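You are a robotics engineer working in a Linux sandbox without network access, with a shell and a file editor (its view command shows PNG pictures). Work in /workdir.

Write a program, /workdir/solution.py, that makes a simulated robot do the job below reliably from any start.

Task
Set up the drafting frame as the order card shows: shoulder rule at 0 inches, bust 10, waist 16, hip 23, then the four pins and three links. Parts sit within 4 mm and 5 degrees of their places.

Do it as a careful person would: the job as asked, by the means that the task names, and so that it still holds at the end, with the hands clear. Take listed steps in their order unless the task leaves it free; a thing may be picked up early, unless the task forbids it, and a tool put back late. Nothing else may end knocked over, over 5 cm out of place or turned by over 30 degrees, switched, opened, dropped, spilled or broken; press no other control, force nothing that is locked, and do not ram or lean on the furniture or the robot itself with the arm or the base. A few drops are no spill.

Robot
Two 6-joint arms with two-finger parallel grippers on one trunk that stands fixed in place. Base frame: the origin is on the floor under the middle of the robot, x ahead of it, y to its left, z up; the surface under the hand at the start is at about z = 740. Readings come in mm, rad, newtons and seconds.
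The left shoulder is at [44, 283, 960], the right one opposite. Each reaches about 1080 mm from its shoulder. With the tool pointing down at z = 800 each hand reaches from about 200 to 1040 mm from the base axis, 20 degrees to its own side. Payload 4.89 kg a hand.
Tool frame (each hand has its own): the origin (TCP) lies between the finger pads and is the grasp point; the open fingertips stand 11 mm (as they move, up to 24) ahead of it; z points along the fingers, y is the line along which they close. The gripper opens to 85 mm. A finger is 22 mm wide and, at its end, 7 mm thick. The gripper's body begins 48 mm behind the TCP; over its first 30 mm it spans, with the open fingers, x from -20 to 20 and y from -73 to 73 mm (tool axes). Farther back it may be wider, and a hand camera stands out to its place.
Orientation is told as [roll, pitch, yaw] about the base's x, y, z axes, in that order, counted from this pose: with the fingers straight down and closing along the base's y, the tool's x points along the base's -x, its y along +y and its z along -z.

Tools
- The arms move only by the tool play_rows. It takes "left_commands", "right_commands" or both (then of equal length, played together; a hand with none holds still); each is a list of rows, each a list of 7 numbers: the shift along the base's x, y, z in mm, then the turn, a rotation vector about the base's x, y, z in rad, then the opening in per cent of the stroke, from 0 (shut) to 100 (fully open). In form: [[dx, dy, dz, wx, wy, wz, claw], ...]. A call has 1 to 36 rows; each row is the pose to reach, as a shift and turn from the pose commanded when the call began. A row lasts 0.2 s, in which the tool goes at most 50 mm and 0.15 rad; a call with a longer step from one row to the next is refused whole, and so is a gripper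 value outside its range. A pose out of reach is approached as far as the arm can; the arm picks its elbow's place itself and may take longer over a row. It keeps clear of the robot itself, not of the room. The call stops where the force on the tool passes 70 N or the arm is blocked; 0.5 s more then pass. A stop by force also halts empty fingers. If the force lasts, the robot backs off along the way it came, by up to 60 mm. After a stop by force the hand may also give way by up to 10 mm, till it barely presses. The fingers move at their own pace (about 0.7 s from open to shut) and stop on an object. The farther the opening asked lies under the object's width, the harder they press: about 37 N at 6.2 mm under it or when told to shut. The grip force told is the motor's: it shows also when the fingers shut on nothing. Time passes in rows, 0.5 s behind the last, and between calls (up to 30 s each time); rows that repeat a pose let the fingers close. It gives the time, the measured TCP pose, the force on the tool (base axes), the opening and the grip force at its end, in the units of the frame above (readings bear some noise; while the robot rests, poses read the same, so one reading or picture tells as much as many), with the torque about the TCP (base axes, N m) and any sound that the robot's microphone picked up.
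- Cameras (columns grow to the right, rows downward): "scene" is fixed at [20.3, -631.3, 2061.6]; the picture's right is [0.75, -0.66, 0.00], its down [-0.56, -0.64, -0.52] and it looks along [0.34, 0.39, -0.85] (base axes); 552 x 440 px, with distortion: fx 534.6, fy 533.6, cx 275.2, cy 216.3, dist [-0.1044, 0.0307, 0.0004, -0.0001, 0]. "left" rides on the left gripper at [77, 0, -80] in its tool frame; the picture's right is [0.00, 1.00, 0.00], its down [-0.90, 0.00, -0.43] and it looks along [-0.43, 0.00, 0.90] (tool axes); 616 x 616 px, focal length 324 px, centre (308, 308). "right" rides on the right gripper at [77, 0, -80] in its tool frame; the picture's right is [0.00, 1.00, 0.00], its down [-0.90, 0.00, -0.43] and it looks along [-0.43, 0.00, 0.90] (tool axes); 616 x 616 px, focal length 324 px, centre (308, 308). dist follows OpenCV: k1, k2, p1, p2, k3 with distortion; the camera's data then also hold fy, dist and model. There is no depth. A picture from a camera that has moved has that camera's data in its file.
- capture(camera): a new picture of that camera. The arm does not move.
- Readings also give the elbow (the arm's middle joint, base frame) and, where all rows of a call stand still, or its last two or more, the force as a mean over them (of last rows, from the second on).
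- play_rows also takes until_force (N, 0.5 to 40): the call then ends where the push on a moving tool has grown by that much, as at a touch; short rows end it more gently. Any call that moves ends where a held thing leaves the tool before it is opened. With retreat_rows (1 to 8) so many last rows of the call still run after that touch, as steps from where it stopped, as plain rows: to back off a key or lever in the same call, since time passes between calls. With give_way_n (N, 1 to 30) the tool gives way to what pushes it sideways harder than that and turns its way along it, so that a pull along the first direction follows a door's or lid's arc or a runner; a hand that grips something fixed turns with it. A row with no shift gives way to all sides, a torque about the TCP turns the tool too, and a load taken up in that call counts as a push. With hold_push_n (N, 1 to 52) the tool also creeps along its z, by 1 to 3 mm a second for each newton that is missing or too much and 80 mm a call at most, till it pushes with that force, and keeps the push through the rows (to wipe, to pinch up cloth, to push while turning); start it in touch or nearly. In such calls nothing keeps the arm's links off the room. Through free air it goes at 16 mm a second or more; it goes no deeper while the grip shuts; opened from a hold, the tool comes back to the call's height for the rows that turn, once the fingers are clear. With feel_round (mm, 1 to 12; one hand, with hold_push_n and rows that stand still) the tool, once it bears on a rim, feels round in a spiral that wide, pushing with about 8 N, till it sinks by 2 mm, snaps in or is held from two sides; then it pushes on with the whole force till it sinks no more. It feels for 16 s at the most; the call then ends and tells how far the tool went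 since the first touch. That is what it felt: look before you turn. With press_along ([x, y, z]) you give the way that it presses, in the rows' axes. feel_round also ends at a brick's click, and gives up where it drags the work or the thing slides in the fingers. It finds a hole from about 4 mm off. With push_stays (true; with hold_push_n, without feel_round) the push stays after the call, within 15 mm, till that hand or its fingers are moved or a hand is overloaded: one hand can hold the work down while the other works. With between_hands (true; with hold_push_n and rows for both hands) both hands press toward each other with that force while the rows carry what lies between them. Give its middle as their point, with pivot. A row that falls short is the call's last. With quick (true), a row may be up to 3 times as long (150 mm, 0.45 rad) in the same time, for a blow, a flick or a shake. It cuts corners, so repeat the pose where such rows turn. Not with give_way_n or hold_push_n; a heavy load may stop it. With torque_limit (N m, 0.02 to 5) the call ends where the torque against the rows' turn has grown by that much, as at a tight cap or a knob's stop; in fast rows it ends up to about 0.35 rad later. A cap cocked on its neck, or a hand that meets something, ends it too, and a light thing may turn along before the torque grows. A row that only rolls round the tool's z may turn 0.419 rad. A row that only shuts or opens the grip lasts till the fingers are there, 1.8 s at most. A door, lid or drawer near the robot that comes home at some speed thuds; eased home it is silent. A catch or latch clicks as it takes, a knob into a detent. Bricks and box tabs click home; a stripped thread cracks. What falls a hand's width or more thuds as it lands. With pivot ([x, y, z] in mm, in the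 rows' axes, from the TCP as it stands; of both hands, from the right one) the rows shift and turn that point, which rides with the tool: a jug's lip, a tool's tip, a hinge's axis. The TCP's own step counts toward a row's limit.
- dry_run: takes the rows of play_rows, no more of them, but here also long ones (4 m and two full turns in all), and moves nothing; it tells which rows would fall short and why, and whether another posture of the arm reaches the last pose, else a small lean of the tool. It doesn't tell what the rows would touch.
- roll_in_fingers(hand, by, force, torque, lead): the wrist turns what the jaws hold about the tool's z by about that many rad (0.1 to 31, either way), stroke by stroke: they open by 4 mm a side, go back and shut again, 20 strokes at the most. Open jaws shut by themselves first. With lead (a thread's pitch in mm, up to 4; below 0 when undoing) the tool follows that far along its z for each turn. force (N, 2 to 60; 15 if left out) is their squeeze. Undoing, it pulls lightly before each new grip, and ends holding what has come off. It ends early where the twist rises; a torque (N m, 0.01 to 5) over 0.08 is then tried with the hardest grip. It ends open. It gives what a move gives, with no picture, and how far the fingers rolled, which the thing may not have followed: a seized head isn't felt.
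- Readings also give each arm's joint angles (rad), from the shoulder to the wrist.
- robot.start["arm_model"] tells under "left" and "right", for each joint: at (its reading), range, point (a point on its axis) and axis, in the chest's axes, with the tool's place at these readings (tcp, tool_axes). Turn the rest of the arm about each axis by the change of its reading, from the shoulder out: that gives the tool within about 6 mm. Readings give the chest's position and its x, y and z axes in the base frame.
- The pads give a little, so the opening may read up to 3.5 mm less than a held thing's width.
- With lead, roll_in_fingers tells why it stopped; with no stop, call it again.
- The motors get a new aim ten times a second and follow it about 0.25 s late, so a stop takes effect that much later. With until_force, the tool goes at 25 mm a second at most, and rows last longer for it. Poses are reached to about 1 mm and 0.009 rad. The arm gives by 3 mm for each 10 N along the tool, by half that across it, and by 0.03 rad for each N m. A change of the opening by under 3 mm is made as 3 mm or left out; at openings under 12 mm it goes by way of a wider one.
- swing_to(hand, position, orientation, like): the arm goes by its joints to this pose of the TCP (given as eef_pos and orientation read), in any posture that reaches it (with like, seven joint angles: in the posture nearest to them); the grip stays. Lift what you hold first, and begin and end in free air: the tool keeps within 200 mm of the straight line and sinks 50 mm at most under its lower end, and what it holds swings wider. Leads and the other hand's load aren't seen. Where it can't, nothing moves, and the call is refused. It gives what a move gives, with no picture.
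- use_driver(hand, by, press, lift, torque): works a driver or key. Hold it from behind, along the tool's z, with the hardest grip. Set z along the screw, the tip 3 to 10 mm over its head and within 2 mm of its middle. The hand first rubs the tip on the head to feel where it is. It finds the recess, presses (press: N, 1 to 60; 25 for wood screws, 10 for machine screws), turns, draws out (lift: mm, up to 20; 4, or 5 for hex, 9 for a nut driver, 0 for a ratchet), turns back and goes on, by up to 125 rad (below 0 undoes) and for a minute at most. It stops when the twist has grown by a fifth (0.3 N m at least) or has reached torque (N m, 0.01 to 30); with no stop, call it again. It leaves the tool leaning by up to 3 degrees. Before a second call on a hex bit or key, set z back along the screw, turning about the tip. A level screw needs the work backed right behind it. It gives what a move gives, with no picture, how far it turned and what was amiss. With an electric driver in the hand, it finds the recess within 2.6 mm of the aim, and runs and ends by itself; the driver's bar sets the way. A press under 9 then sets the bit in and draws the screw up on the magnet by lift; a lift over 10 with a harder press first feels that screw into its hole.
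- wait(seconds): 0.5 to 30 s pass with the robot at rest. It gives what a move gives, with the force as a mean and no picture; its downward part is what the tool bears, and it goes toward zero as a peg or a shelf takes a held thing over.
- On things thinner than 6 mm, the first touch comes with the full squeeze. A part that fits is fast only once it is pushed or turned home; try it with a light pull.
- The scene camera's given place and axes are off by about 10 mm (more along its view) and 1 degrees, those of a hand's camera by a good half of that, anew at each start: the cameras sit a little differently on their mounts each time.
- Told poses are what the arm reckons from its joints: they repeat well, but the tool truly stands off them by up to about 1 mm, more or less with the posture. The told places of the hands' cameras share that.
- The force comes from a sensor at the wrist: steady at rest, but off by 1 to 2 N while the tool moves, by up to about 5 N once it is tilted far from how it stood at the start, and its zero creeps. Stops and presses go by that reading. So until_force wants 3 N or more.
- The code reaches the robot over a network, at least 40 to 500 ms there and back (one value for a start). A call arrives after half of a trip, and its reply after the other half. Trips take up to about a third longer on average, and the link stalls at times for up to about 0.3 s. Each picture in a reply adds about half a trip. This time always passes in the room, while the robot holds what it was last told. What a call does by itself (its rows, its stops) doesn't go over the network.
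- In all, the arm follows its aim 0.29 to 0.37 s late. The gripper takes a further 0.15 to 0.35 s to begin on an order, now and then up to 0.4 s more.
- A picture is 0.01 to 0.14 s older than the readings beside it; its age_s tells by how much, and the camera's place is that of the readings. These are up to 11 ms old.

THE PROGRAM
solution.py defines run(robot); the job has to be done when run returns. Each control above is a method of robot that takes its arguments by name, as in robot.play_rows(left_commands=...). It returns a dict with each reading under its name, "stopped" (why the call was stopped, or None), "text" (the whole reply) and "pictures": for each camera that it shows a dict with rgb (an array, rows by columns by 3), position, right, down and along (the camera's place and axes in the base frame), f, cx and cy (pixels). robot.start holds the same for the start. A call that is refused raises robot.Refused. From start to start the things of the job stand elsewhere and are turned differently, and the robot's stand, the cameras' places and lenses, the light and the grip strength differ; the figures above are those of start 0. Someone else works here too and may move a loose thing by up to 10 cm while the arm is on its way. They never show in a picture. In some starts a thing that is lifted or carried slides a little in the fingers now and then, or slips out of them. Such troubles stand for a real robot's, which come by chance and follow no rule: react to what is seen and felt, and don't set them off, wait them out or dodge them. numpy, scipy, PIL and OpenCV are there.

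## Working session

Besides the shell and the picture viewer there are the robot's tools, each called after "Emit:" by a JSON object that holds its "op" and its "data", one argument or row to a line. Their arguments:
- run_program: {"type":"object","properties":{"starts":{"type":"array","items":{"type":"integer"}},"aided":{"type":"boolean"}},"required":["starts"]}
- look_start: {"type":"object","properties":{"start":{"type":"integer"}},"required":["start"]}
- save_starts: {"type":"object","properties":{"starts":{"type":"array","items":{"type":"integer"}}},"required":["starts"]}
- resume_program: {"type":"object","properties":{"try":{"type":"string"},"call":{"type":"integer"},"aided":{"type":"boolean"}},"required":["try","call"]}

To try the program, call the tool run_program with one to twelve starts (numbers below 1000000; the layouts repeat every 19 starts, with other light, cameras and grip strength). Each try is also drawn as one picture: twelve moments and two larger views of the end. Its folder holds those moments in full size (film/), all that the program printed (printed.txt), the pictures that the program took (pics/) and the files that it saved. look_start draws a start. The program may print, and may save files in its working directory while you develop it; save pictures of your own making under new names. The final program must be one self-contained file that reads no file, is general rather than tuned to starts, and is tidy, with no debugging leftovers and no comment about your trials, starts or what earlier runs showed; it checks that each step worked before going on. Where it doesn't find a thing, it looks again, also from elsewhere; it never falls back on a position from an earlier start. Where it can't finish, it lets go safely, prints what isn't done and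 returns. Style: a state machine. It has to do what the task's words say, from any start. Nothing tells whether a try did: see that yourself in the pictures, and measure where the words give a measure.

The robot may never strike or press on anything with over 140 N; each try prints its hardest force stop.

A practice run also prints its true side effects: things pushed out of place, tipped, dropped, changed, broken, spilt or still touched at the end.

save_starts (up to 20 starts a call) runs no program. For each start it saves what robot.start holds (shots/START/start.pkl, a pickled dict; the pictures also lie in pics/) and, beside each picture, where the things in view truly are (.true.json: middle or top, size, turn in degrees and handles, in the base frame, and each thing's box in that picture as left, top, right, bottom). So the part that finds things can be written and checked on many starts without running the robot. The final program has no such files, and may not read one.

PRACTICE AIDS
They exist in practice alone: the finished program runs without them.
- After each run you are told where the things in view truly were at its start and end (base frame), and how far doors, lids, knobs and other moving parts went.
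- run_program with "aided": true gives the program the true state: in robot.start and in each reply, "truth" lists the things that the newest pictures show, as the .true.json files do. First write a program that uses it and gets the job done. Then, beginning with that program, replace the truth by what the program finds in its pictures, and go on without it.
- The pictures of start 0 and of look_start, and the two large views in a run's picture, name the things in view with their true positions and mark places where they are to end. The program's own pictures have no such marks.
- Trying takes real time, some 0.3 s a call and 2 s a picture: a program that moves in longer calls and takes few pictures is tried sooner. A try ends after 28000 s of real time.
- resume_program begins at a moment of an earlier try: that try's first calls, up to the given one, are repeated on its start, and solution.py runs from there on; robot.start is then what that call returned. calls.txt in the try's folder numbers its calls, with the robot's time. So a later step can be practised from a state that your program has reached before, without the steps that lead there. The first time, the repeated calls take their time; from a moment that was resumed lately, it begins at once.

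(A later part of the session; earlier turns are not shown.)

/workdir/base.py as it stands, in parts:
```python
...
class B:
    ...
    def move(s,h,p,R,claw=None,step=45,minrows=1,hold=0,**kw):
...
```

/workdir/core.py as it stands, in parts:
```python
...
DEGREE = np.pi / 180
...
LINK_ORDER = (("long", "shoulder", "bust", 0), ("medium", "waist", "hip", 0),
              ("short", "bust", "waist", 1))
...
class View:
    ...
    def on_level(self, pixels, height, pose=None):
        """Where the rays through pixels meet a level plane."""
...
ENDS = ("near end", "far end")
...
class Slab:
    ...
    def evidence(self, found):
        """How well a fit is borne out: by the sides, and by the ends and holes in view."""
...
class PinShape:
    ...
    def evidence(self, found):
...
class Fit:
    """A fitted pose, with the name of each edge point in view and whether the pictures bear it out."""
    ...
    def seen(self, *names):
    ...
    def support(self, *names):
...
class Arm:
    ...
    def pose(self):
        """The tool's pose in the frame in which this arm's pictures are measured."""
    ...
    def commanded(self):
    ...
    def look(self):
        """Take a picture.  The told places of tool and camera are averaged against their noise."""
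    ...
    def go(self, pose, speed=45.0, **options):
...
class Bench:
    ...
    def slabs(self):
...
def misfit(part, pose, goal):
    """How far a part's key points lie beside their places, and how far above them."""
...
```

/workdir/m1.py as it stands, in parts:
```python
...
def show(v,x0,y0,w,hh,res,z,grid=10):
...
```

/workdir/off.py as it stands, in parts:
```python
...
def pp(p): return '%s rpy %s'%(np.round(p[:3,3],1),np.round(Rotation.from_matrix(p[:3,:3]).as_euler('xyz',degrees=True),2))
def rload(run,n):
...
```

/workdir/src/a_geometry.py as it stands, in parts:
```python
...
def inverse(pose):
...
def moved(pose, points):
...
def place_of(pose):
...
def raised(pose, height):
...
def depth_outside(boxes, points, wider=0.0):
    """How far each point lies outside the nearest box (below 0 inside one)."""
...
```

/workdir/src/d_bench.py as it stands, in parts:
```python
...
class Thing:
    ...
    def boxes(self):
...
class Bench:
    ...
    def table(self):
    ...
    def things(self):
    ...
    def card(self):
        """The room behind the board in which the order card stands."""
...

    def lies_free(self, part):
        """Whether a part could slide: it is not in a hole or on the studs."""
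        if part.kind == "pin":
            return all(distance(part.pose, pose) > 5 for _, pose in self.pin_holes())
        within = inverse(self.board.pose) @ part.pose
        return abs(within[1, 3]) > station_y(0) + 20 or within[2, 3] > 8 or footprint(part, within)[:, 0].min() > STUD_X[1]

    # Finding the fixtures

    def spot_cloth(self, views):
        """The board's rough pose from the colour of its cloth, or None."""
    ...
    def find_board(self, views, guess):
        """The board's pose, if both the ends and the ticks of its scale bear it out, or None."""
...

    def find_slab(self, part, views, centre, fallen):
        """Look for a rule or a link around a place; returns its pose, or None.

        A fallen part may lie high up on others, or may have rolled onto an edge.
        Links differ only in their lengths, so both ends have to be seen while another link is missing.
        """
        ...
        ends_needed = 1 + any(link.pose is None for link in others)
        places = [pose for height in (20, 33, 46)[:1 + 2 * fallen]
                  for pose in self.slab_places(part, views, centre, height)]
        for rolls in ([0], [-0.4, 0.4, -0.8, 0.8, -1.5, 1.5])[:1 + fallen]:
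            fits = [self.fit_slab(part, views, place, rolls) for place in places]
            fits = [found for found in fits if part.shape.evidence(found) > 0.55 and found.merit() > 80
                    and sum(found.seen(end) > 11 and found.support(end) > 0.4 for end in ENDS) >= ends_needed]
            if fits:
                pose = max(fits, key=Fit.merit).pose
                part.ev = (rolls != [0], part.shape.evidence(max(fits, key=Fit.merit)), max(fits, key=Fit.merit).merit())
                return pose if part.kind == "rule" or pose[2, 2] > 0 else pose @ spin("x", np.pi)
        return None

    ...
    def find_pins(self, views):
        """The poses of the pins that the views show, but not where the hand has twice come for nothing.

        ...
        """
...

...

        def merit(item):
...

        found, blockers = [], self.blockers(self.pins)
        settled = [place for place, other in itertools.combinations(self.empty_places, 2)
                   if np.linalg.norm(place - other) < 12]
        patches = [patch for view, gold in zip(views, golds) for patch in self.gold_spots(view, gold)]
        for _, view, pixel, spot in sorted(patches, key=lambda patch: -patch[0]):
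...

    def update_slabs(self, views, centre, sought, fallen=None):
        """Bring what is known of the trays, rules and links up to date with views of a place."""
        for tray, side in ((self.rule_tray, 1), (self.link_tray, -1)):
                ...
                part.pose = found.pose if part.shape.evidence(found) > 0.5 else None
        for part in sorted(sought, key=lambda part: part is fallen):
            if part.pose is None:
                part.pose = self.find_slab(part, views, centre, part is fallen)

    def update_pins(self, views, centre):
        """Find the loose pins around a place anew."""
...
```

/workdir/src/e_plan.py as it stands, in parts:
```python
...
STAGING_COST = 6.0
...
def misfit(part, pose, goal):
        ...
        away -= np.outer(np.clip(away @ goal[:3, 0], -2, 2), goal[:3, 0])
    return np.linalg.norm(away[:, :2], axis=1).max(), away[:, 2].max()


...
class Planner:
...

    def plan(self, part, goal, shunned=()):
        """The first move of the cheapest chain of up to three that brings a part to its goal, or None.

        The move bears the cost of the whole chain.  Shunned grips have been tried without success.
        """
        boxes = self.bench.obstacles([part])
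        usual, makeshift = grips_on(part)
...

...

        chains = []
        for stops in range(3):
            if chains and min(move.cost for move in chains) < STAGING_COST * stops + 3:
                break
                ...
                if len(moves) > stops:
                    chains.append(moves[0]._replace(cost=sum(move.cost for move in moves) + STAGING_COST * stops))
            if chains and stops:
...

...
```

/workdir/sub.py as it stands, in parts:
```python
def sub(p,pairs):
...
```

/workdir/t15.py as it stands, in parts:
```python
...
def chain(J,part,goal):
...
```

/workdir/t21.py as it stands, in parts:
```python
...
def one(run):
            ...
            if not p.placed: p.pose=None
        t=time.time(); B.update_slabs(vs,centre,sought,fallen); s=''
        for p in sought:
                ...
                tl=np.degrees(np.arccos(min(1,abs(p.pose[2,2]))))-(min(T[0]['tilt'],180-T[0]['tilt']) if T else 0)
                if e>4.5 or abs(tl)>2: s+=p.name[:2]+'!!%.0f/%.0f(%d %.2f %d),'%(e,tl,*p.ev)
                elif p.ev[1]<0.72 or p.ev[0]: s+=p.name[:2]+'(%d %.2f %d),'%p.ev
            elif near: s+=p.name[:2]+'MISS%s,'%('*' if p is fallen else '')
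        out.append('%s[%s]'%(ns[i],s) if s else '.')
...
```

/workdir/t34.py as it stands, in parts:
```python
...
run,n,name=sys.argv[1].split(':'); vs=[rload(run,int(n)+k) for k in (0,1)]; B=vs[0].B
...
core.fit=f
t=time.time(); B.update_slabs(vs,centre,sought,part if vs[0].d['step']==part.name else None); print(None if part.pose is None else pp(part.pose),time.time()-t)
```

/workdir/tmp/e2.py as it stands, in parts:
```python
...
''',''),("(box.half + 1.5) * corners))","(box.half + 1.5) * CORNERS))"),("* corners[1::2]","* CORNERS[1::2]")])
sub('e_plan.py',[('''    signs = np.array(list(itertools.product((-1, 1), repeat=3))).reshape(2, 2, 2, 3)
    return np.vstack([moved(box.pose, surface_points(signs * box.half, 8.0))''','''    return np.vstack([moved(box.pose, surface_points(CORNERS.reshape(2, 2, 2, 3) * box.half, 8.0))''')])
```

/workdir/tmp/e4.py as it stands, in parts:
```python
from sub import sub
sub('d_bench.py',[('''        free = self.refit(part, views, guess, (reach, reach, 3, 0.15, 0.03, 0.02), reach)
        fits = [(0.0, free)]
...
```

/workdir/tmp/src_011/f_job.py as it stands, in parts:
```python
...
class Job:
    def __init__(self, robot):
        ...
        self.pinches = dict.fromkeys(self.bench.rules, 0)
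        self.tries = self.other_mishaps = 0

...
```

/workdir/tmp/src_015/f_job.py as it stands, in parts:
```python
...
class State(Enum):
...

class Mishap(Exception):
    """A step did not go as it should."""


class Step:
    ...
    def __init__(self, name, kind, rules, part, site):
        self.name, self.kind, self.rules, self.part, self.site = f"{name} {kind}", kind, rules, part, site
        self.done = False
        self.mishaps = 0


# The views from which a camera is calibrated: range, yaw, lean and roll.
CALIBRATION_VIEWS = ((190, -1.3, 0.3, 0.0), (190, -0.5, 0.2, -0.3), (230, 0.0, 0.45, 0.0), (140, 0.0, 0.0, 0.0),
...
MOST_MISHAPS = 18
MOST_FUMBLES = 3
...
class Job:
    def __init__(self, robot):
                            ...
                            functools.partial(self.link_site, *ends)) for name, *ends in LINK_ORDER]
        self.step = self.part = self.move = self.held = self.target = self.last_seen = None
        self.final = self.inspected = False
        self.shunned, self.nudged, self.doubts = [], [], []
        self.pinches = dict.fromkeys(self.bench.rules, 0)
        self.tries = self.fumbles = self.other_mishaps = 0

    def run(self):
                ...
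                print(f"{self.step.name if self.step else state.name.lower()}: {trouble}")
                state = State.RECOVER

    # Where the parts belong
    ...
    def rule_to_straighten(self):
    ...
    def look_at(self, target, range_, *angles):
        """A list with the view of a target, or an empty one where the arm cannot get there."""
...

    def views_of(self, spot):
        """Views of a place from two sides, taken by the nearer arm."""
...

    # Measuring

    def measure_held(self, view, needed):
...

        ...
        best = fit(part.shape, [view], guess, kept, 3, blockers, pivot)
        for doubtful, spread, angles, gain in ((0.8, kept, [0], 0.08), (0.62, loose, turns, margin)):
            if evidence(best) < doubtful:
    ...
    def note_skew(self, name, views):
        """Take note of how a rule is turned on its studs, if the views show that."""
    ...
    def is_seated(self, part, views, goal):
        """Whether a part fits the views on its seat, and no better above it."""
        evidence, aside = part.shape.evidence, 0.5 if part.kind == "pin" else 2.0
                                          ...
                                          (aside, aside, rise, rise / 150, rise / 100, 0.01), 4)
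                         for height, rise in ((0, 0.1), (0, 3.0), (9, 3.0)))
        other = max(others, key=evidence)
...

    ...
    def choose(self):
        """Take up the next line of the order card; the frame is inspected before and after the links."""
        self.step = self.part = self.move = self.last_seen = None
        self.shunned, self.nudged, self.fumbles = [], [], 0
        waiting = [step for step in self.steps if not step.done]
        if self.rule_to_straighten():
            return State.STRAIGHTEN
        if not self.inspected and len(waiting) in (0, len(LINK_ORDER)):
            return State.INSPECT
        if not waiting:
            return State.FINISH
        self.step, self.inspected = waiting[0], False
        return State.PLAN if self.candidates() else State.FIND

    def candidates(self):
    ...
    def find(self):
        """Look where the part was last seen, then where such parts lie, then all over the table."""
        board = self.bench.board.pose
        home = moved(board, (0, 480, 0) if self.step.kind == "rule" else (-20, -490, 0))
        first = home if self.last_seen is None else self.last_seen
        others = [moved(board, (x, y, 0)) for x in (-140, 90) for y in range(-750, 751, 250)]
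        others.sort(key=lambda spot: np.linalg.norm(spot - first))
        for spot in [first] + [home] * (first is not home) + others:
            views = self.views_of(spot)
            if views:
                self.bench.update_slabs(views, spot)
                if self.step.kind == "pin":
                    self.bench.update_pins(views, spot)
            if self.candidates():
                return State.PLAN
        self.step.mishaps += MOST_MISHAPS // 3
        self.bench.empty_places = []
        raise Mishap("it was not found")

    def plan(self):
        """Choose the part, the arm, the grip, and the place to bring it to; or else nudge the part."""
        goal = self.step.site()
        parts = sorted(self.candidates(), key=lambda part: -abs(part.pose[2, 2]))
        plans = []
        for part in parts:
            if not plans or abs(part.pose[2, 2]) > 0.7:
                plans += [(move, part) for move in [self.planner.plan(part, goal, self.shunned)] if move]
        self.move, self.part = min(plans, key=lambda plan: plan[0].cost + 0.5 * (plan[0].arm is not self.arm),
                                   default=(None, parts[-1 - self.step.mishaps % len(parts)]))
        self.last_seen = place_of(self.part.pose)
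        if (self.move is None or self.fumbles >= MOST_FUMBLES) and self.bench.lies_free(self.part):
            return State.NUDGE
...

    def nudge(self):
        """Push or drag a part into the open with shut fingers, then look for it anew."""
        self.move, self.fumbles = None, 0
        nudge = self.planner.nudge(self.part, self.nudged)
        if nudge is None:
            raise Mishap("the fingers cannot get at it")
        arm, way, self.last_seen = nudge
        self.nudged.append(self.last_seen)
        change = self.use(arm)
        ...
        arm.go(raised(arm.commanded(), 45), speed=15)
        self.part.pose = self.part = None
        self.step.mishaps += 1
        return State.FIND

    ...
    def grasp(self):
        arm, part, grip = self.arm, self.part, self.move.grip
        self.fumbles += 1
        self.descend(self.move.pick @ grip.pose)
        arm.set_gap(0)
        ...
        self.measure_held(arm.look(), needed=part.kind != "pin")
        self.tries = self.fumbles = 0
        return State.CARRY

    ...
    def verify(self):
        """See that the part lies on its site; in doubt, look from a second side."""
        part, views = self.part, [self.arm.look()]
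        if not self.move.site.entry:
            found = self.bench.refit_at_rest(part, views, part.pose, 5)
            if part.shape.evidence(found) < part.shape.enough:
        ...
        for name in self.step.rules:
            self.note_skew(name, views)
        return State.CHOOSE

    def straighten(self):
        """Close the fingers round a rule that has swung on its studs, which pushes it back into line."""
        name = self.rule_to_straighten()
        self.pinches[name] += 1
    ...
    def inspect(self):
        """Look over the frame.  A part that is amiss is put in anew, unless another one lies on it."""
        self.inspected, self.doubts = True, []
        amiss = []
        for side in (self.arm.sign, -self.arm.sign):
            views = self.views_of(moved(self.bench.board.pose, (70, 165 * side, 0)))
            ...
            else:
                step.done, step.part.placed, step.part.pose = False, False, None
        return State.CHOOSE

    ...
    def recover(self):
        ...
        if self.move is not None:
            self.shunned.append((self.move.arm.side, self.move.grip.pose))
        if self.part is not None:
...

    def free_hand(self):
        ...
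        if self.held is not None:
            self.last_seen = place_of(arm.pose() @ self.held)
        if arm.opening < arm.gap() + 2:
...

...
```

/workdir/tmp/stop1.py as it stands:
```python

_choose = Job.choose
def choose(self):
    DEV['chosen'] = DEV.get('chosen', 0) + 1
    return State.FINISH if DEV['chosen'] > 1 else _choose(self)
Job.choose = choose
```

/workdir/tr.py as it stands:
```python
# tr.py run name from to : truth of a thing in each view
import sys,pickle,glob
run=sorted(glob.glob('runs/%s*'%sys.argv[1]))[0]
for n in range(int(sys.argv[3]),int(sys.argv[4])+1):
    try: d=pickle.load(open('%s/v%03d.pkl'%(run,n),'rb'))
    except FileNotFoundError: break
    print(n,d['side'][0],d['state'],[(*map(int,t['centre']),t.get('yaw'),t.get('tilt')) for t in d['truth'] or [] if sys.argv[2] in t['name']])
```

```bash
cd /workdir && cat > tmp/e5.py <<'EOF'
from sub import sub
sub('d_bench.py',[('''    # Finding the fixtures
''','''    def lies_at_pin(self, link):
        """Whether a loose link hides one of the pins that have been put in."""
        pins = [place_of(pin.pose) for pin in self.pins if pin.placed]
        return link.pose is not None and bool((depth_outside(link.boxes(), np.reshape(pins, (-1, 3))) < 25).any())

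    def barren_places(self):
        """Where the hand has twice come for nothing."""
        return [place for place, other in itertools.combinations(self.empty_places, 2)
                if np.linalg.norm(place - other) < 12]

    # Finding the fixtures
'''),
('''        settled = [place for place, other in itertools.combinations(self.empty_places, 2)
                   if np.linalg.norm(place - other) < 12]
''','''        settled = self.barren_places()
'''),
('''"""The poses of the pins that the views show, but not where the hand has twice come for nothing.''','''"""The poses of the pins that the views show.'''),
('''    def find_slab(self, part, views, centre, fallen):
        """Look for a rule or a link around a place; returns its pose, or None.

        A fallen part may lie high up on others, or may have rolled onto an edge.''','''    def find_slab(self, part, views, centre, thorough):
        """Look for a rule or a link around a place; returns its pose, or None.

        A thorough search also finds a part that has fallen onto others, or has rolled onto an edge.'''),
("[:1 + 2 * fallen]","[:1 + 2 * thorough]"),("[:1 + fallen]","[:1 + thorough]"),
('''                    and sum(found.seen(end) > 11 and found.support(end) > 0.4 for end in ENDS) >= ends_needed]
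''','''                    and sum(found.seen(end) > 11 and found.support(end) > 0.4 for end in ENDS) >= ends_needed
                    and all(np.linalg.norm(place_of(found.pose) - place) > 8 for place in self.barren_places())]
'''),
('''                part.ev = (rolls != [0], part.shape.evidence(max(fits, key=Fit.merit)), max(fits, key=Fit.merit).merit())
''',''),
('''centre, sought, fallen=None):
        """Bring what is known of the trays, rules and links up to date with views of a place."""''','''centre, wanted):
        """Bring what is known of the trays, rules and links up to date with views of a place.

        Rules are looked for while a rule is wanted, and links otherwise.
        """'''),
('''        for part in sorted(sought, key=lambda part: part is fallen):
            if part.pose is None:
                part.pose = self.find_slab(part, views, centre, part is fallen)
''','''        sought = self.rules if wanted in self.rules.values() else self.links
        for part in sorted(sought.values(), key=lambda part: part is wanted):
            if part.pose is None:
                part.pose = self.find_slab(part, views, centre, thorough=part is wanted)
'''),
])
sub('e_plan.py',[('''    return np.linalg.norm(away[:, :2], axis=1).max(), away[:, 2].max()''','''    return np.linalg.norm(away[:, :2], axis=1).max(), max(away[:, 2], key=abs)'''),
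('''    def plan(self, part, goal, shunned=()):''','''    def plan(self, part, goal, shunned=(), least_stops=0):'''),
('''        for stops in range(3):
            if chains''','''        for stops in range(least_stops, 3):
            if chains''')])
sub('f_job.py',[('''        self.done = False
        self.mishaps = 0
''','''        self.done = False
        self.last_seen = None
        self.shunned, self.nudged = [], []
        self.mishaps = self.fumbles = 0
'''),
('''        self.step = self.part = self.move = self.held = self.target = self.last_seen = None
        self.final = self.inspected = False
        self.shunned, self.nudged, self.doubts = [], [], []
''','''        self.step = self.part = self.move = self.held = self.target = None
        self.final, self.trusted = False, True
        self.doubts = []
'''),
("self.tries = self.fumbles = self.other_mishaps = 0","self.tries = self.other_mishaps = 0"),
('''                state = State.RECOVER
''','''                self.trusted &= state in HARMLESS
                state = State.RECOVER
'''),
('''class Mishap(Exception):''','''# After a mishap in any other state the frame may have been disturbed.
HARMLESS = (State.SURVEY, State.CALIBRATE, State.FIND, State.PLAN, State.APPROACH, State.INSPECT)


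class Mishap(Exception):'''),
('''        """Take up the next line of the order card; the frame is inspected before and after the links."""
        self.step = self.part = self.move = self.last_seen = None
        self.shunned, self.nudged, self.fumbles = [], [], 0
        waiting = [step for step in self.steps if not step.done]
        if self.rule_to_straighten():
            return State.STRAIGHTEN
        if not self.inspected and len(waiting) in (0, len(LINK_ORDER)):
            return State.INSPECT
        if not waiting:
            return State.FINISH
        self.step, self.inspected = waiting[0], False
        return State.PLAN if self.candidates() else State.FIND
''','''        """Take up the next line of the order card."""
        self.step = self.part = self.move = None
        if self.rule_to_straighten():
            return State.STRAIGHTEN
        self.step = next((step for step in self.steps if not step.done), None)
        if self.step is None:
            return State.FINISH if self.trusted else State.INSPECT
        return State.PLAN if self.candidates() else State.FIND
'''),
('''        board = self.bench.board.pose
        home = moved(board, (0, 480, 0) if self.step.kind == "rule" else (-20, -490, 0))
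        first = home if self.last_seen is None else self.last_seen
''','''        step, board = self.step, self.bench.board.pose
        home = moved(board, (0, 480, 0) if step.kind == "rule" else (-20, -490, 0))
        first = home if step.last_seen is None else step.last_seen
'''),
('''            views = self.views_of(spot)
            if views:
                self.bench.update_slabs(views, spot)
                if self.step.kind == "pin":
                    self.bench.update_pins(views, spot)
            if self.candidates():
                return State.PLAN
        self.step.mishaps += MOST_MISHAPS // 3
''','''            self.scan(spot)
            if step.kind != "pin" and self.candidates() and np.linalg.norm((place_of(step.part.pose) - spot)[:2]) > 170:
                spot, step.part.pose = place_of(step.part.pose), None
                self.scan(spot)
            if self.candidates():
                return State.PLAN
        step.mishaps += MOST_MISHAPS // 3
'''),
('''        """Look where the part was last seen, then where such parts lie, then all over the table."""''',
'''        """Look where the part was last seen, then where such parts lie, then all over the table.

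        A rule or link that shows only at the edge of the views is looked at again from above.
        """'''),
('''    # Measuring
''','''    def scan(self, spot):
        views = self.views_of(spot)
        if views:
            self.bench.update_slabs(views, spot, self.step.part)
            if self.step.kind == "pin":
                self.bench.update_pins(views, spot)

    # Measuring

    def follow_board(self):
        """If the board has been pushed aside, take all along that has been put on it."""
        bench, old = self.bench, self.bench.board.pose
        ends = moved(old, [(-110, 240 * way, 0) for way in (-self.arm.sign, self.arm.sign)])
        new = bench.find_board([view for end in ends for view in self.look_at(end, 200)], old)
        change = np.eye(4) if new is None else raised(new, old[2, 3] - new[2, 3]) @ inverse(old)
        if np.linalg.norm(moved(change, ends) - ends, axis=1).max() > 2.5:
            for thing in bench.things():
                if thing.placed or thing is bench.board:
                    thing.pose = change @ thing.pose
            for arm in self.arms.values():
                arm.board = change @ arm.board
'''),
("((0.8, kept, [0], 0.08), (0.62, loose, turns, margin))","((0.8, kept, [0], 0.08), (0.75, loose, turns, margin))"),
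('''for height, rise in ((0, 0.1), (0, 3.0), (9, 3.0)))''','''for height, rise in ((0, 0.1), (0, 3.0), (9, 3.0), (-6, 3.0)))'''),
('''"""Whether a part fits the views on its seat, and no better above it."""''','''"""Whether a part fits the views on its seat, and no better above or below it."""'''),
('''        """Choose the part, the arm, the grip, and the place to bring it to; or else nudge the part."""
        goal = self.step.site()
''','''        """Choose the part, the arm, the grip, and the place to bring it to; or else nudge the part.

        A frame that is not trusted is inspected first.  A link that would hinder that is laid aside,
        and so is one that lies rolled, for it is hard to tell how it then sits in the fingers.
        """
        step, goal = self.step, self.step.site()
        in_the_way = step.kind == "link" and not self.trusted and self.bench.lies_at_pin(step.part)
        if not (self.trusted or in_the_way):
            return State.INSPECT
        lay_aside = in_the_way or (step.kind == "link" and abs(step.part.pose[2, 1]) > np.sin(8 * DEGREE))
'''),
('''                plans += [(move, part) for move in [self.planner.plan(part, goal, self.shunned)] if move]
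''','''                plans += [(move, part) for move in [self.planner.plan(part, goal, step.shunned, int(lay_aside))] if move]
'''),
('''parts[-1 - self.step.mishaps % len(parts)]))
        self.last_seen = place_of(self.part.pose)
        if (self.move is None or self.fumbles >= MOST_FUMBLES)''','''parts[-1 - step.mishaps % len(parts)]))
        step.last_seen = place_of(self.part.pose)
        if (self.move is None or step.fumbles >= MOST_FUMBLES)'''),
('''        self.move, self.fumbles = None, 0
        nudge = self.planner.nudge(self.part, self.nudged)''','''        step = self.step
        self.move, step.fumbles, self.trusted = None, 0, False
        nudge = self.planner.nudge(self.part, step.nudged)'''),
('''        arm, way, self.last_seen = nudge
        self.nudged.append(self.last_seen)''','''        arm, way, step.last_seen = nudge
        step.nudged.append(step.last_seen)'''),
('''        self.part.pose = self.part = None
        self.step.mishaps += 1''','''        self.part.pose = self.part = None
        step.mishaps += 1'''),
("        self.fumbles += 1\n","        self.step.fumbles += 1\n"),
("self.tries = self.fumbles = 0","self.tries = self.step.fumbles = 0"),
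('''        self.last_seen = place_of(self.part.pose)
        arm.go(raised(arm.commanded(), max''','''        self.step.last_seen = place_of(self.part.pose)
        arm.go(raised(arm.commanded(), max'''),
('''            self.note_skew(name, views)
        return State.CHOOSE

    def straighten''','''            self.note_skew(name, views)
        if sum(not step.done for step in self.steps) in (0, len(LINK_ORDER)):
            self.trusted = False
        return State.CHOOSE

    def straighten'''),
('''        """See that the part lies on its site; in doubt, look from a second side."""''','''        """See that the part lies on its site; in doubt, look from a second side.

        The whole frame is to be inspected before the first link and after the last.
        """'''),
('''        self.inspected, self.doubts = True, []
        amiss = []
''','''        self.trusted, self.doubts = True, []
        self.follow_board()
        amiss = []
'''),
('''                step.done, step.part.placed, step.part.pose = False, False, None
''','''                step.done, step.part.placed, step.part.pose = False, False, None
'''),
('''            self.shunned.append(''','''            self.step.shunned.append('''),
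('''            self.last_seen = place_of(arm.pose() @ self.held)''','''            self.step.last_seen = place_of(arm.pose() @ self.held)'''),
])
EOF
PYTHONPATH=. python3 tmp/e5.py && python3 build.py && grep -n "last_seen\|inspected\|self.fumbles\|self.shunned\|self.nudged" src/f_job.py stress.py dev.py mkres.py tmp/stop1.py; cat mkres.py
```

```text
src/f_job.py:38:        self.last_seen = None
src/f_job.py:39:        self.shunned, self.nudged = [], []
src/f_job.py:40:        self.mishaps = self.fumbles = 0
src/f_job.py:339:        first = home if step.last_seen is None else step.last_seen
src/f_job.py:356:        A frame that is not trusted is inspected first.  A link that would hinder that is laid aside,
src/f_job.py:371:        step.last_seen = place_of(self.part.pose)
src/f_job.py:388:        arm, way, step.last_seen = nudge
src/f_job.py:389:        step.nudged.append(step.last_seen)
src/f_job.py:488:        self.step.last_seen = place_of(self.part.pose)
src/f_job.py:497:        The whole frame is to be inspected before the first link and after the last.
src/f_job.py:603:            self.step.last_seen = place_of(arm.pose() @ self.held)
stress.py:24:    self.last_seen, self.held, self.move = place_of(way[k] @ self.held), None, None
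# mkres.py RUN_startN view [extra.py] : dev solution that resumes with the state at that view; prints the call number
import sys,glob,pickle,base64,subprocess,re,numpy as np
run=sorted(glob.glob('runs/%s*'%sys.argv[1]))[0]; n=int(sys.argv[2]); start=re.search(r'start(\d+)',run).group(1)
D={}
for k in range(n,0,-1):
    d=pickle.load(open('%s/v%03d.pkl'%(run,k),'rb'))
    if k==n: last=d
    D.setdefault(d['side'],(d['corr'].tolist(),d['things'][0][1].tolist()))
    if len(D)==2: break
from core import shift,spin
B=re.findall(r'^    board \[([^]]*)\] r\[([^]]*)\]',open(run+'/printed.txt').read(),re.M)
for side,(p,r) in zip(('right','left'),B[-2:]):
    if side!=last['side'] and side in D and np.linalg.norm(np.array(D[side][1])[:3,3]-np.array(p.split(),float))>0.2:
        D[side]=(D[side][0],(shift(*map(float,p.split()))@spin('z',np.radians(float(r.split()[2])))).tolist())
S=pickle.load(open('shots/%s/start.pkl'%start,'rb'))
state=dict(arms=D,side=last['side'],things=[(a,None if b is None else b.tolist(),c) for a,b,c in last['things']],
           start={k:S[k] for k in ('arm_model','chest position')})
import json
js=json.dumps(state,default=lambda o:np.asarray(o).tolist())
tail='''
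import json
STATE=json.loads(%r)
_Job=Job
class Job(_Job):
    def __init__(self, robot):
        for k, x in STATE['start'].items(): robot.start.setdefault(k, x)
        super().__init__(robot)
        for side, (c, b) in STATE['arms'].items():
            a = self.arms[side]; a.correction, a.board = np.array(c), np.array(b); a.opening = a.gap()
        self.arm = self.arms[STATE['side']]
        named = {t.name: t for t in self.bench.things()}
        for name, pose, placed in STATE['things']:
            if name == 'pin':
                if pose is None: continue
                t = Thing('pin', 'pin', PIN); self.bench.pins.append(t)
            else: t = named[name]
            t.pose, t.placed = None if pose is None else np.array(pose), placed
        for s in self.steps:
            if s.kind == 'pin':
                if all(r.placed for r in self.bench.rules.values()):
                    s.part = next((p for p in self.bench.pins if p.placed and distance(p.pose, s.site().pose) < 8), None)
            s.done = bool(s.part and s.part.placed)
    def survey(self): return State.CHOOSE
'''%js
open('tmp/res_tail.py','w').write(tail)
subprocess.run(['python3','build.py','dev.py','tmp/res_tail.py']+sys.argv[3:])
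caps=[l.split()[0] for l in open(run+'/calls.txt') if 'capture' in l]
print(run,'call',caps[n-1])
```

```bash
cd /workdir && cat > tmp/e6.py <<'EOF'
from sub import sub
sub('e_plan.py',[("shunned=(), least_stops=0):","shunned=(), detour=False):"),("range(least_stops, 3)","range(3)"),
('''        The move bears the cost of the whole chain.  Shunned grips have been tried without success.
''','''        The move bears the cost of the whole chain.  Shunned grips have been tried without success.
        With a detour, the part is put down on the way if that can be done.
'''),
('''                    chains.append(moves[0]._replace(cost=sum(move.cost for move in moves) + STAGING_COST * stops))''',
'''                    extra = STAGING_COST * (stops or 5 * detour)
                    chains.append(moves[0]._replace(cost=sum(move.cost for move in moves) + extra))''')])
sub('f_job.py',[("step.shunned, int(lay_aside))]","step.shunned, lay_aside)]"),
('''        step, goal = self.step, self.step.site()
''','''        step, goal = self.step, self.step.site()
        if step.mishaps > MOST_MISHAPS:
            return State.FINISH
'''),
('''        part, views = self.part, [self.arm.look()]
''','''        part, views = self.part, [self.arm.look()]
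        self.step.mishaps += 0 if self.final else 0.5
''')])
s=open('stress.py').read().replace("self.last_seen, self.held","self.step.last_seen, self.held"); open('stress.py','w').write(s)
s=open('t21.py').read().replace("B.update_slabs(vs,centre,sought,fallen)","B.update_slabs(vs,centre,fallen)").replace("(%d %.2f %d),'%(e,tl,*p.ev)",",'%(e,tl)").replace("                elif p.ev[1]<0.72 or p.ev[0]: s+=p.name[:2]+'(%d %.2f %d),'%p.ev\n",""); open('t21.py','w').write(s)
for f in ('t34.py','t39.py'):
    s=open(f).read().replace("centre,sought,part if vs[0].d['step']==part.name else None","centre,part"); open(f,'w').write(s)
EOF
PYTHONPATH=. python3 tmp/e6.py && python3 build.py && cat > t41.py <<'EOF'
# is_seated on recorded INSPECT pairs: prints parts judged not seated
import os; os.environ['OMP_NUM_THREADS']=os.environ['OPENBLAS_NUM_THREADS']='1'
from off import *
import sys,re,types
from multiprocessing import Pool
cv2.setNumThreads(1)
def one(run):
    txt=open(run+'/printed.txt').read(); out=[]; cnt=0
    for m in re.finditer(r'INSPECT.*\n((?: .*\n)*)',txt):
        for a,b in re.findall(r'\[view (\d+) \w+\]\n   \[view (\d+) \w+\]',m.group(1)):
            vs=[rload(run,int(n)) for n in (a,b)]; B=vs[0].B; job=types.SimpleNamespace(bench=B)
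            p,q=[v.on_level(v.centre+(0,-87),B.table()+15) for v in vs]; side=np.sign(moved(inverse(B.board.pose),(p+q)/2)[1])
            links=any(l.placed for l in B.links.values())
            for t in B.things():
                if t.placed and side*moved(inverse(B.board.pose),place_of(t.pose))[1]>0 and not (links and t.kind=='pin'):
                    cnt+=1
                    if not Job.is_seated(job,t,vs,t.pose): out.append('%s:%s'%(a,t.name))
    return run[5:]+' %d '%cnt+' '.join(out)
for r in Pool(2).imap(one,sorted(sum((glob.glob('runs/'+a+'*') for a in sys.argv[1:]),[]))): print(r,flush=True)
EOF
time python3 t41.py 009 010 011 016
```

```text
009_start10 15 
009_start2 15 124:medium link
009_start3 15 
009_start4 15 
009_start5 15 
009_start6 15 
009_start7 15 
009_start8 15 102:long link
010_start11 15 
010_start12 15 
010_start13 15 
010_start14 15 
010_start15 15 
010_start16 15 
010_start17 15 
010_start18 15 
011_start20 0 
011_start21 0 
011_start22 15 
011_start28 15 
011_start30 15 
011_start31 15 
011_start32 0 
011_start35 15 107:long link
011_start36 15 79:shoulder rule
011_start41 15 
011_start48 15 
011_start50 15 91:bust rule
016_start100 15 
016_start101 15 143:long link
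016_start102 0 
016_start103 0 
016_start104 8 
016_start105 15 
016_start106 15 
016_start107 8 
real	0m30.051s
user	0m57.355s
sys	0m0.503s
```

```bash
cd /workdir && time python3 t21.py 007_start1 007_start9 009 010 2>&1 | cut -c1-400
```

```text
007_start1 . . . .
007_start9 . . .
009_start10 . . . .
009_start2 . . . 82[loMISS,]
009_start3 . . . 80[meMISS,] . . .
009_start4 . .
009_start5 . . . .
009_start6 . .
009_start7 . . . 89[me!!368/83,] . .
009_start8 . .
010_start11 . . .
010_start12 . . . . . . . .
010_start13 18[buMISS,] . . . . .
010_start14 . .
010_start15 . .
010_start16 . . . .
010_start17 . . . .
010_start18 . .
real	4m3.329s
user	7m46.191s
sys	0m2.474s
```

```bash
cd /workdir && cat > t42.py <<'EOF'
from off import *
import sys,core,types
def fs(F): return ' '.join('%s:%d/%.2f' % (n, F.seen(n), F.support(n)) for n in np.unique(F.names))
_f=core.fit
def f(sh,v,g,sp,*a,**k):
    F=_f(sh,v,g,sp,*a,**k); print('  ',pp(inverse(t.pose)@F.pose),fs(F),F.merit(),'%.2f'%sh.evidence(F),np.round(misfit(t,F.pose,t.pose),1)); return F
core.fit=f
for a in sys.argv[1:]:
    run,n,name=a.split(':'); vs=[rload(run,int(n)+k) for k in (0,1)]; B=vs[0].B
    t=next(x for x in B.slabs() if x.name.startswith(name)); print(a)
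    Job.is_seated(types.SimpleNamespace(bench=B),t,vs,t.pose)
EOF
python3 t42.py 009_start2:124:medium 009_start8:102:long 011_start35:107:long 011_start36:79:shoulder 011_start50:91:bust 016_start101:143:long; python3 t34.py 010_start13:18:bust | cut -c1-200 | head -40; python3 t39.py 010_start13:18:bust 009_start7:89:medium 009_start2:82:long 009_start3:80:medium
```

```text
009_start2:124:medium
   [-0.6 -0.2 -0. ] rpy [-0.    0.01 -0.01] far end:22/0.68 near end:8/0.75 side:209/0.78 129 0.72 [ 0.3 -0.1]
   [-0.3 -0.   0.7] rpy [ 1.91  0.94 -0.05] far end:22/0.82 near end:8/0.75 side:209/0.71 107 0.73 [0.2 2.3]
   [-0.6 -0.1  3. ] rpy [ 1.82  1.91 -0.04] far end:21/0.81 near end:8/0.88 side:210/0.81 149 0.81 [0.2 6.2]
   [-0.3 -0.2 -0.5] rpy [ 0.51  0.38 -0.02] far end:22/0.82 near end:8/0.75 side:210/0.75 122 0.76 [ 0.2 -1.1]
009_start8:102:long
   [ 0.8 -0.2 -0.1] rpy [-0.   -0.03 -0.1 ] near end:33/0.88 side:329/0.72 170 0.76 [ 0.5 -0.1]
   [ 0.3  1.  -3.1] rpy [3.21 0.88 0.28] near end:33/0.97 side:328/0.78 217 0.83 [ 1.9 -5.1]
   [-1.4 -3.3 14.4] rpy [ 4.89 -0.42 -0.33] far end:46/0.15 near end:44/0.09 side:335/0.60 1 0.24 [ 3.6 15.4]
   [ 0.3  1.  -3.2] rpy [3.09 0.94 0.3 ] near end:33/0.97 side:328/0.79 221 0.83 [ 2.  -5.3]
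011_start35:107:long
   [ 1.  -1.  -0.1] rpy [-0.   -0.02  0.14] near end:27/0.78 side:335/0.54 40 0.60 [ 1.4 -0.1]
   [ -1.8   2.3 -11. ] rpy [2.37 0.5  0.06] far end:4/0.75 near end:28/0.79 side:326/0.84 242 0.80 [  2.6 -12.1]
   [ 3.6 -2.5  8.9] rpy [ 4.78 -0.22 -0.15] far end:41/0.27 near end:27/0.48 side:341/0.70 119 0.44 [3.  9.4]
   [ -1.9   2.4 -11.2] rpy [2.43 0.38 0.01] far end:4/0.75 near end:19/0.89 side:330/0.85 251 0.86 [  2.6 -12.1]
011_start36:79:shoulder
   [ 1.6 -0.3 -0.1] rpy [-0.    0.06  0.03] far end:28/1.00 hole:154/0.85 side:142/0.81 224 0.85 [1.6 0.1]
   [ 2.2  1.5 -3.4] rpy [-0.2  -0.69 -0.25] far end:28/1.00 hole:154/0.92 side:144/0.98 296 0.94 [ 3.2 -5.2]
   [ 0.6 -1.2  2.3] rpy [-0.2   0.53  0.46] far end:28/1.00 hole:154/0.58 side:139/0.66 99 0.67 [2.5 3.7]
   [ 2.2  1.6 -3.5] rpy [-0.15 -0.73 -0.27] far end:28/1.00 hole:154/0.92 side:145/0.98 295 0.94 [ 3.3 -5.4]
011_start50:91:bust
   [ 0.5 -1.2  0.1] rpy [-0.   -0.02  0.47] far end:21/0.76 hole:154/0.65 side:153/0.82 156 0.70 [2.5 0. ]
   [0.6 0.6 2.7] rpy [-0.85  0.85 -0.27] far end:21/0.81 hole:154/0.74 side:151/0.95 224 0.79 [1.4 5. ]
   [0.6 0.7 3. ] rpy [-0.61  0.92 -0.32] far end:21/0.86 hole:154/0.72 side:151/0.95 218 0.78 [1.6 5.4]
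   [ 0.7 -0.2  0.5] rpy [-0.84 -0.05  0.06] far end:21/0.86 hole:154/0.70 side:153/0.55 92 0.63 [0.8 0.4]
016_start101:143:long
   [ 0.2  0.  -0.1] rpy [ 0.   -0.03 -0.07] near end:34/0.94 side:328/0.74 188 0.79 [ 0.2 -0.1]
   [-0.8  1.6 -3.9] rpy [5.   0.92 0.23] near end:33/1.00 side:322/0.84 255 0.88 [ 2.5 -6. ]
   [-1.5 -3.1 14.7] rpy [4.95 0.92 0.25] far end:44/0.41 near end:37/0.19 side:335/0.56 10 0.37 [ 3.2 16.8]
   [-0.8  1.6 -4. ] rpy [4.94 0.94 0.23] near end:33/1.00 side:322/0.84 255 0.88 [ 2.5 -6.1]
[{'name': 'yellow bust rule', 'centre': [738.0, 504.0, 755.0], 'size': [32.0, 327.0, 10.0], 'yaw': -83.0, 'tilt': 18, 'foot_top_z': [740.0, 770.0]}]
0.1 [735.9 503.  755.7] rpy [0. 0. 5.] -> [735.7 505.  750.1] rpy [-0.01  1.71  5.8 ] far end:28/0.14 hole:196/0.10 near end:14/0.29 side:171/1.00 -11 0.27
0.1 [736.4 497.1 745.7] rpy [0. 0. 5.] -> [736.3 498.3 745.8] rpy [-0.   -0.    4.71] far end:28/0.11 hole:196/0.01 near end:14/0.00 side:172/0.18 -338 0.05
0.1 [735.9 503.  745.7] rpy [0. 0. 5.] -> [735.6 506.1 746.6] rpy [0.01 0.03 5.32] far end:28/0.07 hole:196/0.09 near end:14/0.00 side:172/0.82 -90 0.18
0.1 [735.4 509.  745.7] rpy [0. 0. 5.] -> [735.6 506.  746.8] rpy [0.01 0.05 5.33] far end:28/0.07 hole:196/0.09 near end:14/0.00 side:172/0.82 -88 0.18
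4 [740.9 505.7 749.7] rpy [-0.02  1.72  5.84] -> [741.5 506.4 747.9] rpy [7.37 1.85 5.85] far end:28/0.36 hole:196/0.26 near end:14/0.07 side:173/0.99 53 0.38
4 [740.9 505.7 749.7] rpy [-0.02  1.72  5.84] -> [741.1 505.7 749.7] rpy [-0.02  1.72  5.84] far end:28/0.36 hole:196/0.24 near end:14/0.14 side:173/0.99 49 0.37
4 [740.9 505.7 749.7] rpy [-0.02  1.72  5.84] -> [741.1 505.7 749.7] rpy [-0.02  1.73  5.84] far end:28/0.39 hole:196/0.24 near end:14/0.14 side:173/0.99 51 0.38
4 [740.9 505.7 745.7] rpy [0.   0.   5.84] -> [740.6 506.8 746.1] rpy [ 0.01 -0.03  5.35] far end:28/0.36 hole:196/0.30 near end:14/0.07 side:174/0.81 10 0.36
2.5 [741.5 506.4 745.7] rpy [0.   0.   5.85] -> [740.6 506.7 746.1] rpy [-0.   -0.04  5.34] far end:28/0.39 hole:196/0.28 near end:14/0.07 side:174/0.81 2 0.37
0.1 [732.3 498.7 768.7] rpy [0. 0. 5.] -> [732.2 499.2 768.5] rpy [0.03 2.95 6.17] far end:28/0.29 hole:188/0.12 side:158/0.63 -116 0.23
0.1 [732.8 492.7 745.7] rpy [0. 0. 5.] -> [732.9 491.3 745.9] rpy [ 0.01 -0.09  4.72] far end:28/0.00 hole:196/0.04 near end:14/0.07 side:171/0.26 -303 0.07
0.1 [732.3 498.7 745.7] rpy [0. 0. 5.] -> [732.3 498.  746. ] rpy [0.   0.13 4.78] far end:28/0.14 hole:196/0.00 near end:14/0.21 side:171/0.19 -329 0.06
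0.1 [731.7 504.7 745.7] rpy [0. 0. 5.] -> [731.6 505.6 746.9] rpy [0.02 0.11 5.32] far end:28/0.14 hole:196/0.10 near end:14/0.36 side:171/0.82 -71 0.24
4 [741.2 505.7 749.6] rpy [0.03 1.72 5.84] -> [741.4 506.4 747.9] rpy [7.53 1.8  5.83] far end:28/0.36 hole:196/0.27 near end:14/0.07 side:173/0.99 57 0.38
4 [741.2 505.7 749.6] rpy [0.03 1.72 5.84] -> [741.1 505.7 749.7] rpy [0.03 1.75 5.85] far end:28/0.43 hole:196/0.24 near end:14/0.14 side:173/0.99 55 0.38
4 [741.2 505.7 749.6] rpy [0.03 1.72 5.84] -> [741.1 505.7 749.7] rpy [0.03 1.72 5.84] far end:28/0.39 hole:196/0.22 near end:14/0.14 side:173/0.99 45 0.37
4 [741.2 505.7 745.7] rpy [0.   0.   5.84] -> [740.6 506.8 746.1] rpy [ 0.   -0.03  5.35] far end:28/0.36 hole:196/0.31 near end:14/0.07 side:174/0.80 10 0.36
2.5 [741.4 506.4 745.7] rpy [0.   0.   5.83] -> [740.6 506.7 746.1] rpy [ 0.   -0.03  5.35] far end:28/0.36 hole:196/0.28 near end:14/0.07 side:174/0.81 0 0.36
0.1 [726.5 496.2 781.7] rpy [0. 0. 5.] -> [726.8 492.5 789.4] rpy [-0.    1.68  5.81] far end:28/0.11 hole:182/0.16 side:128/0.70 -92 0.22
0.1 [727.  490.2 745.7] rpy [0. 0. 5.] -> [727.  490.3 745.6] rpy [0.   0.   4.41] far end:28/0.04 hole:196/0.12 near end:9/0.00 side:169/0.24 -272 0.08
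0.1 [726.5 496.2 745.7] rpy [0. 0. 5.] -> [726.3 497.7 745.5] rpy [-0.01  0.04  4.84] far end:28/0.25 hole:196/0.03 near end:5/0.00 side:169/0.18 -312 0.09
0.1 [725.9 502.2 745.7] rpy [0. 0. 5.] -> [725.7 505.1 746.6] rpy [ 0.02 -0.08  5.3 ] far end:28/0.29 hole:196/0.00 side:169/0.82 -101 0.18
4 [687.6 488.6 790.2] rpy [   0.     -1.42 -174.27] -> [687.8 488.5 791. ] rpy [  -4.63   -1.23 -174.33] hole:104/0.18 near end:28/0.04 side:100/0.83 -26 0.19
4 [687.6 488.6 790.2] rpy [   0.     -1.42 -174.27] -> [687.7 488.6 790.2] rpy [  -0.     -1.44 -174.27] hole:104/0.16 near end:28/0.04 side:102/0.81 -32 0.19
4 [687.6 488.6 790.2] rpy [   0.     -1.42 -174.27] -> [687.6 488.6 790.2] rpy [  -0.     -1.41 -174.28] hole:104/0.16 near end:28/0.04 side:102/0.81 -32 0.19
0.1 [735.9 503.  755.7] rpy [-22.92   0.     5.  ] -> [736.1 504.3 755.1] rpy [-18.48   0.86   5.53] far end:28/0.75 hole:196/0.52 near end:14/1.00 side:172/1.00 206 0.65
0.1 [735.9 503.  755.7] rpy [22.92  0.    5.  ] -> [736.1 504.2 755. ] rpy [-18.1    0.86   5.57] far end:28/0.75 hole:196/0.51 near end:14/1.00 side:172/0.98 194 0.64
0.1 [735.9 503.  755.7] rpy [-45.84   0.     5.  ] -> [736.1 504.3 755.1] rpy [-18.63   0.88   5.52] far end:28/0.75 hole:196/0.49 near end:14/0.93 side:172/1.00 196 0.63
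0.1 [735.9 503.  755.7] rpy [45.84  0.    5.  ] -> [735.9 504.  756.8] rpy [23.83  1.07  5.77] far end:28/0.14 hole:196/0.21 near end:12/0.25 side:169/0.63 -97 0.26
0.1 [735.9 503.  755.7] rpy [-85.94   0.     5.  ] -> [736.3 499.8 760.8] rpy [-82.57   0.15   4.83] far end:28/0.14 hole:196/0.38 near end:11/0.00 side:174/0.22 -175 0.17
0.1 [735.9 503.  755.7] rpy [85.94  0.    5.  ] -> [736.4 497.6 768.9] rpy [69.41  1.93  5.93] far end:28/0.29 hole:196/0.36 near end:4/0.00 side:172/0.99 96 0.39
4 [738.  504.2 755.9] rpy [-18.49   1.99   5.92] -> [738.  504.2 755.9] rpy [-18.62   2.01   5.92] far end:28/1.00 hole:196/0.99 near end:14/1.00 side:172/1.00 406 0.99
4 [738.  504.2 755.9] rpy [-18.49   1.99   5.92] -> [738.  504.2 755.9] rpy [-18.51   2.01   5.93] far end:28/1.00 hole:196/0.99 near end:14/1.00 side:172/1.00 406 0.99
4 [738.  504.2 755.9] rpy [-18.49   1.99   5.92] -> [738.  504.2 755.9] rpy [-18.51   2.     5.92] far end:28/1.00 hole:196/0.99 near end:14/1.00 side:172/1.00 406 0.99
0.1 [732.3 498.7 768.7] rpy [-22.92   0.     5.  ] -> [731.8 504.3 759.4] rpy [-31.87   1.63   5.75] far end:28/0.21 hole:196/0.03 side:170/0.99 -34 0.22
0.1 [732.3 498.7 768.7] rpy [22.92  0.    5.  ] -> [732.2 499.9 766.5] rpy [55.69  1.75  5.93] far end:28/0.11 hole:196/0.18 near end:1/0.00 side:171/0.99 20 0.26
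0.1 [732.3 498.7 768.7] rpy [-45.84   0.     5.  ] -> [731.6 506.8 764.8] rpy [-52.11   1.7    5.8 ] far end:28/0.39 hole:194/0.22 side:170/0.99 50 0.37
0.1 [732.3 498.7 768.7] rpy [45.84  0.    5.  ] -> [732.2 499.8 766.6] rpy [56.27  1.8   5.91] far end:28/0.11 hole:196/0.18 side:171/0.99 19 0.27
0.1 [732.3 498.7 768.7] rpy [-85.94   0.     5.  ] -> [732.3 498.5 773.2] rpy [-91.84  -1.37   3.9 ] far end:28/0.07 hole:196/0.09 near end:2/0.00 side:171/0.25 -273 0.10
010_start13:18:bust [738.  504.2 755.9] rpy [-18.51   2.     5.92] []
009_start7:89:medium [ 475.9 -101.4  763.8] rpy [-83.17   0.22  91.14] [([650.0, -425.0, 760.0], 0.0, 0)]
009_start2:82:long None [([601.0, -321.0, 760.0], 1.0, 0)]
009_start3:80:medium [ 700.3 -474.   760.2] rpy [-0.02 -0.    0.01] [([700.0, -475.0, 760.0], 0.0, 0)]
```

View /workdir/tmp/m.png

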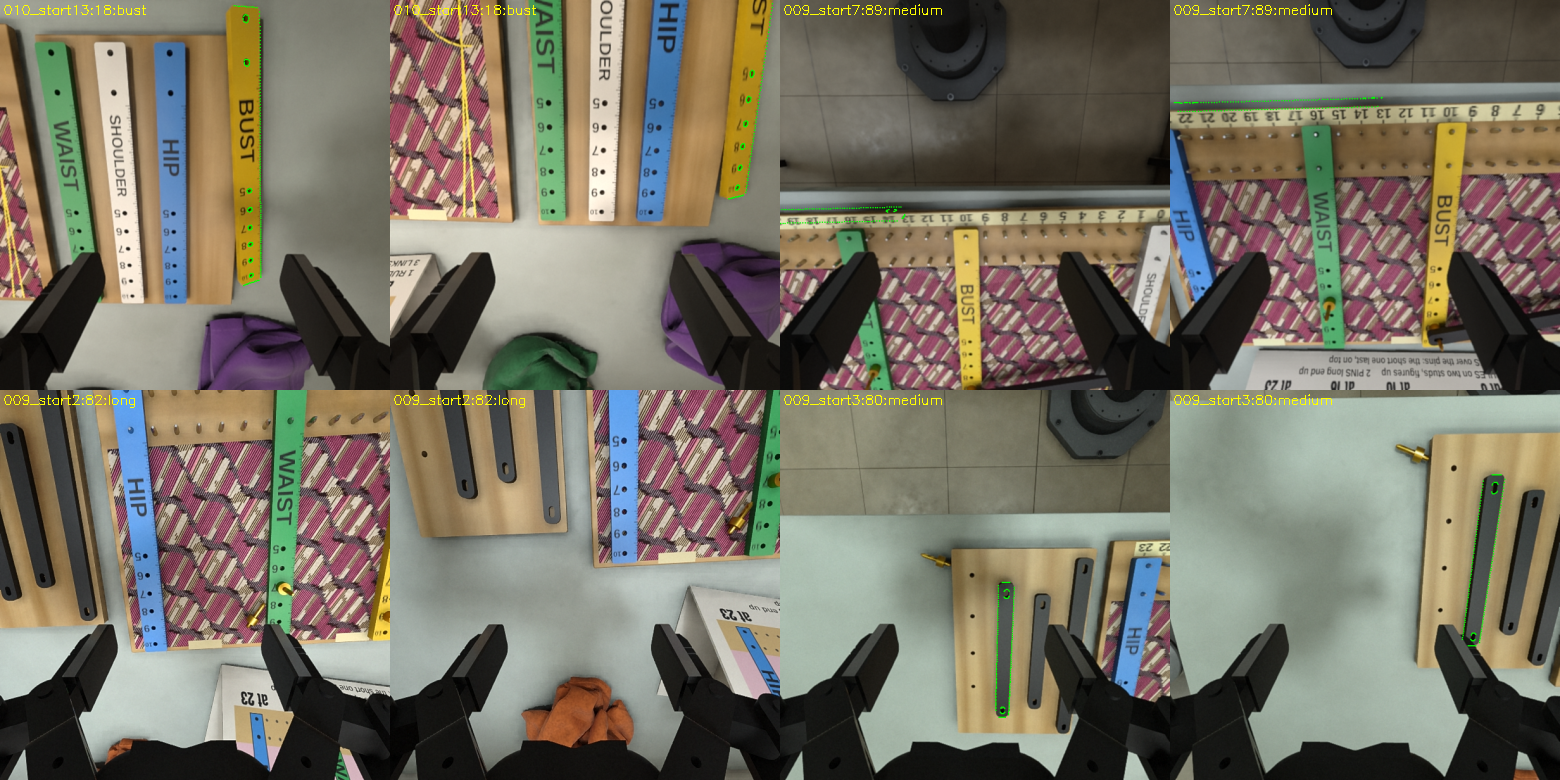

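```bash
cd /workdir && python3 tr.py 011_start35 "long link" 107 108;  python3 tr.py 016_start101 "long link" 143 144; python3 show.py 011_start35 2 780 107 108 016_start101:143 016_start101:144
```

```text
107 l INSPECT [(879, 211, 778, 99.0, 0)]
108 l INSPECT [(879, 211, 778, 99.0, 0)]
143 r INSPECT [(815, 59, 778, 102.0, 180)]
144 r INSPECT [(815, 59, 778, 102.0, 180)]
```

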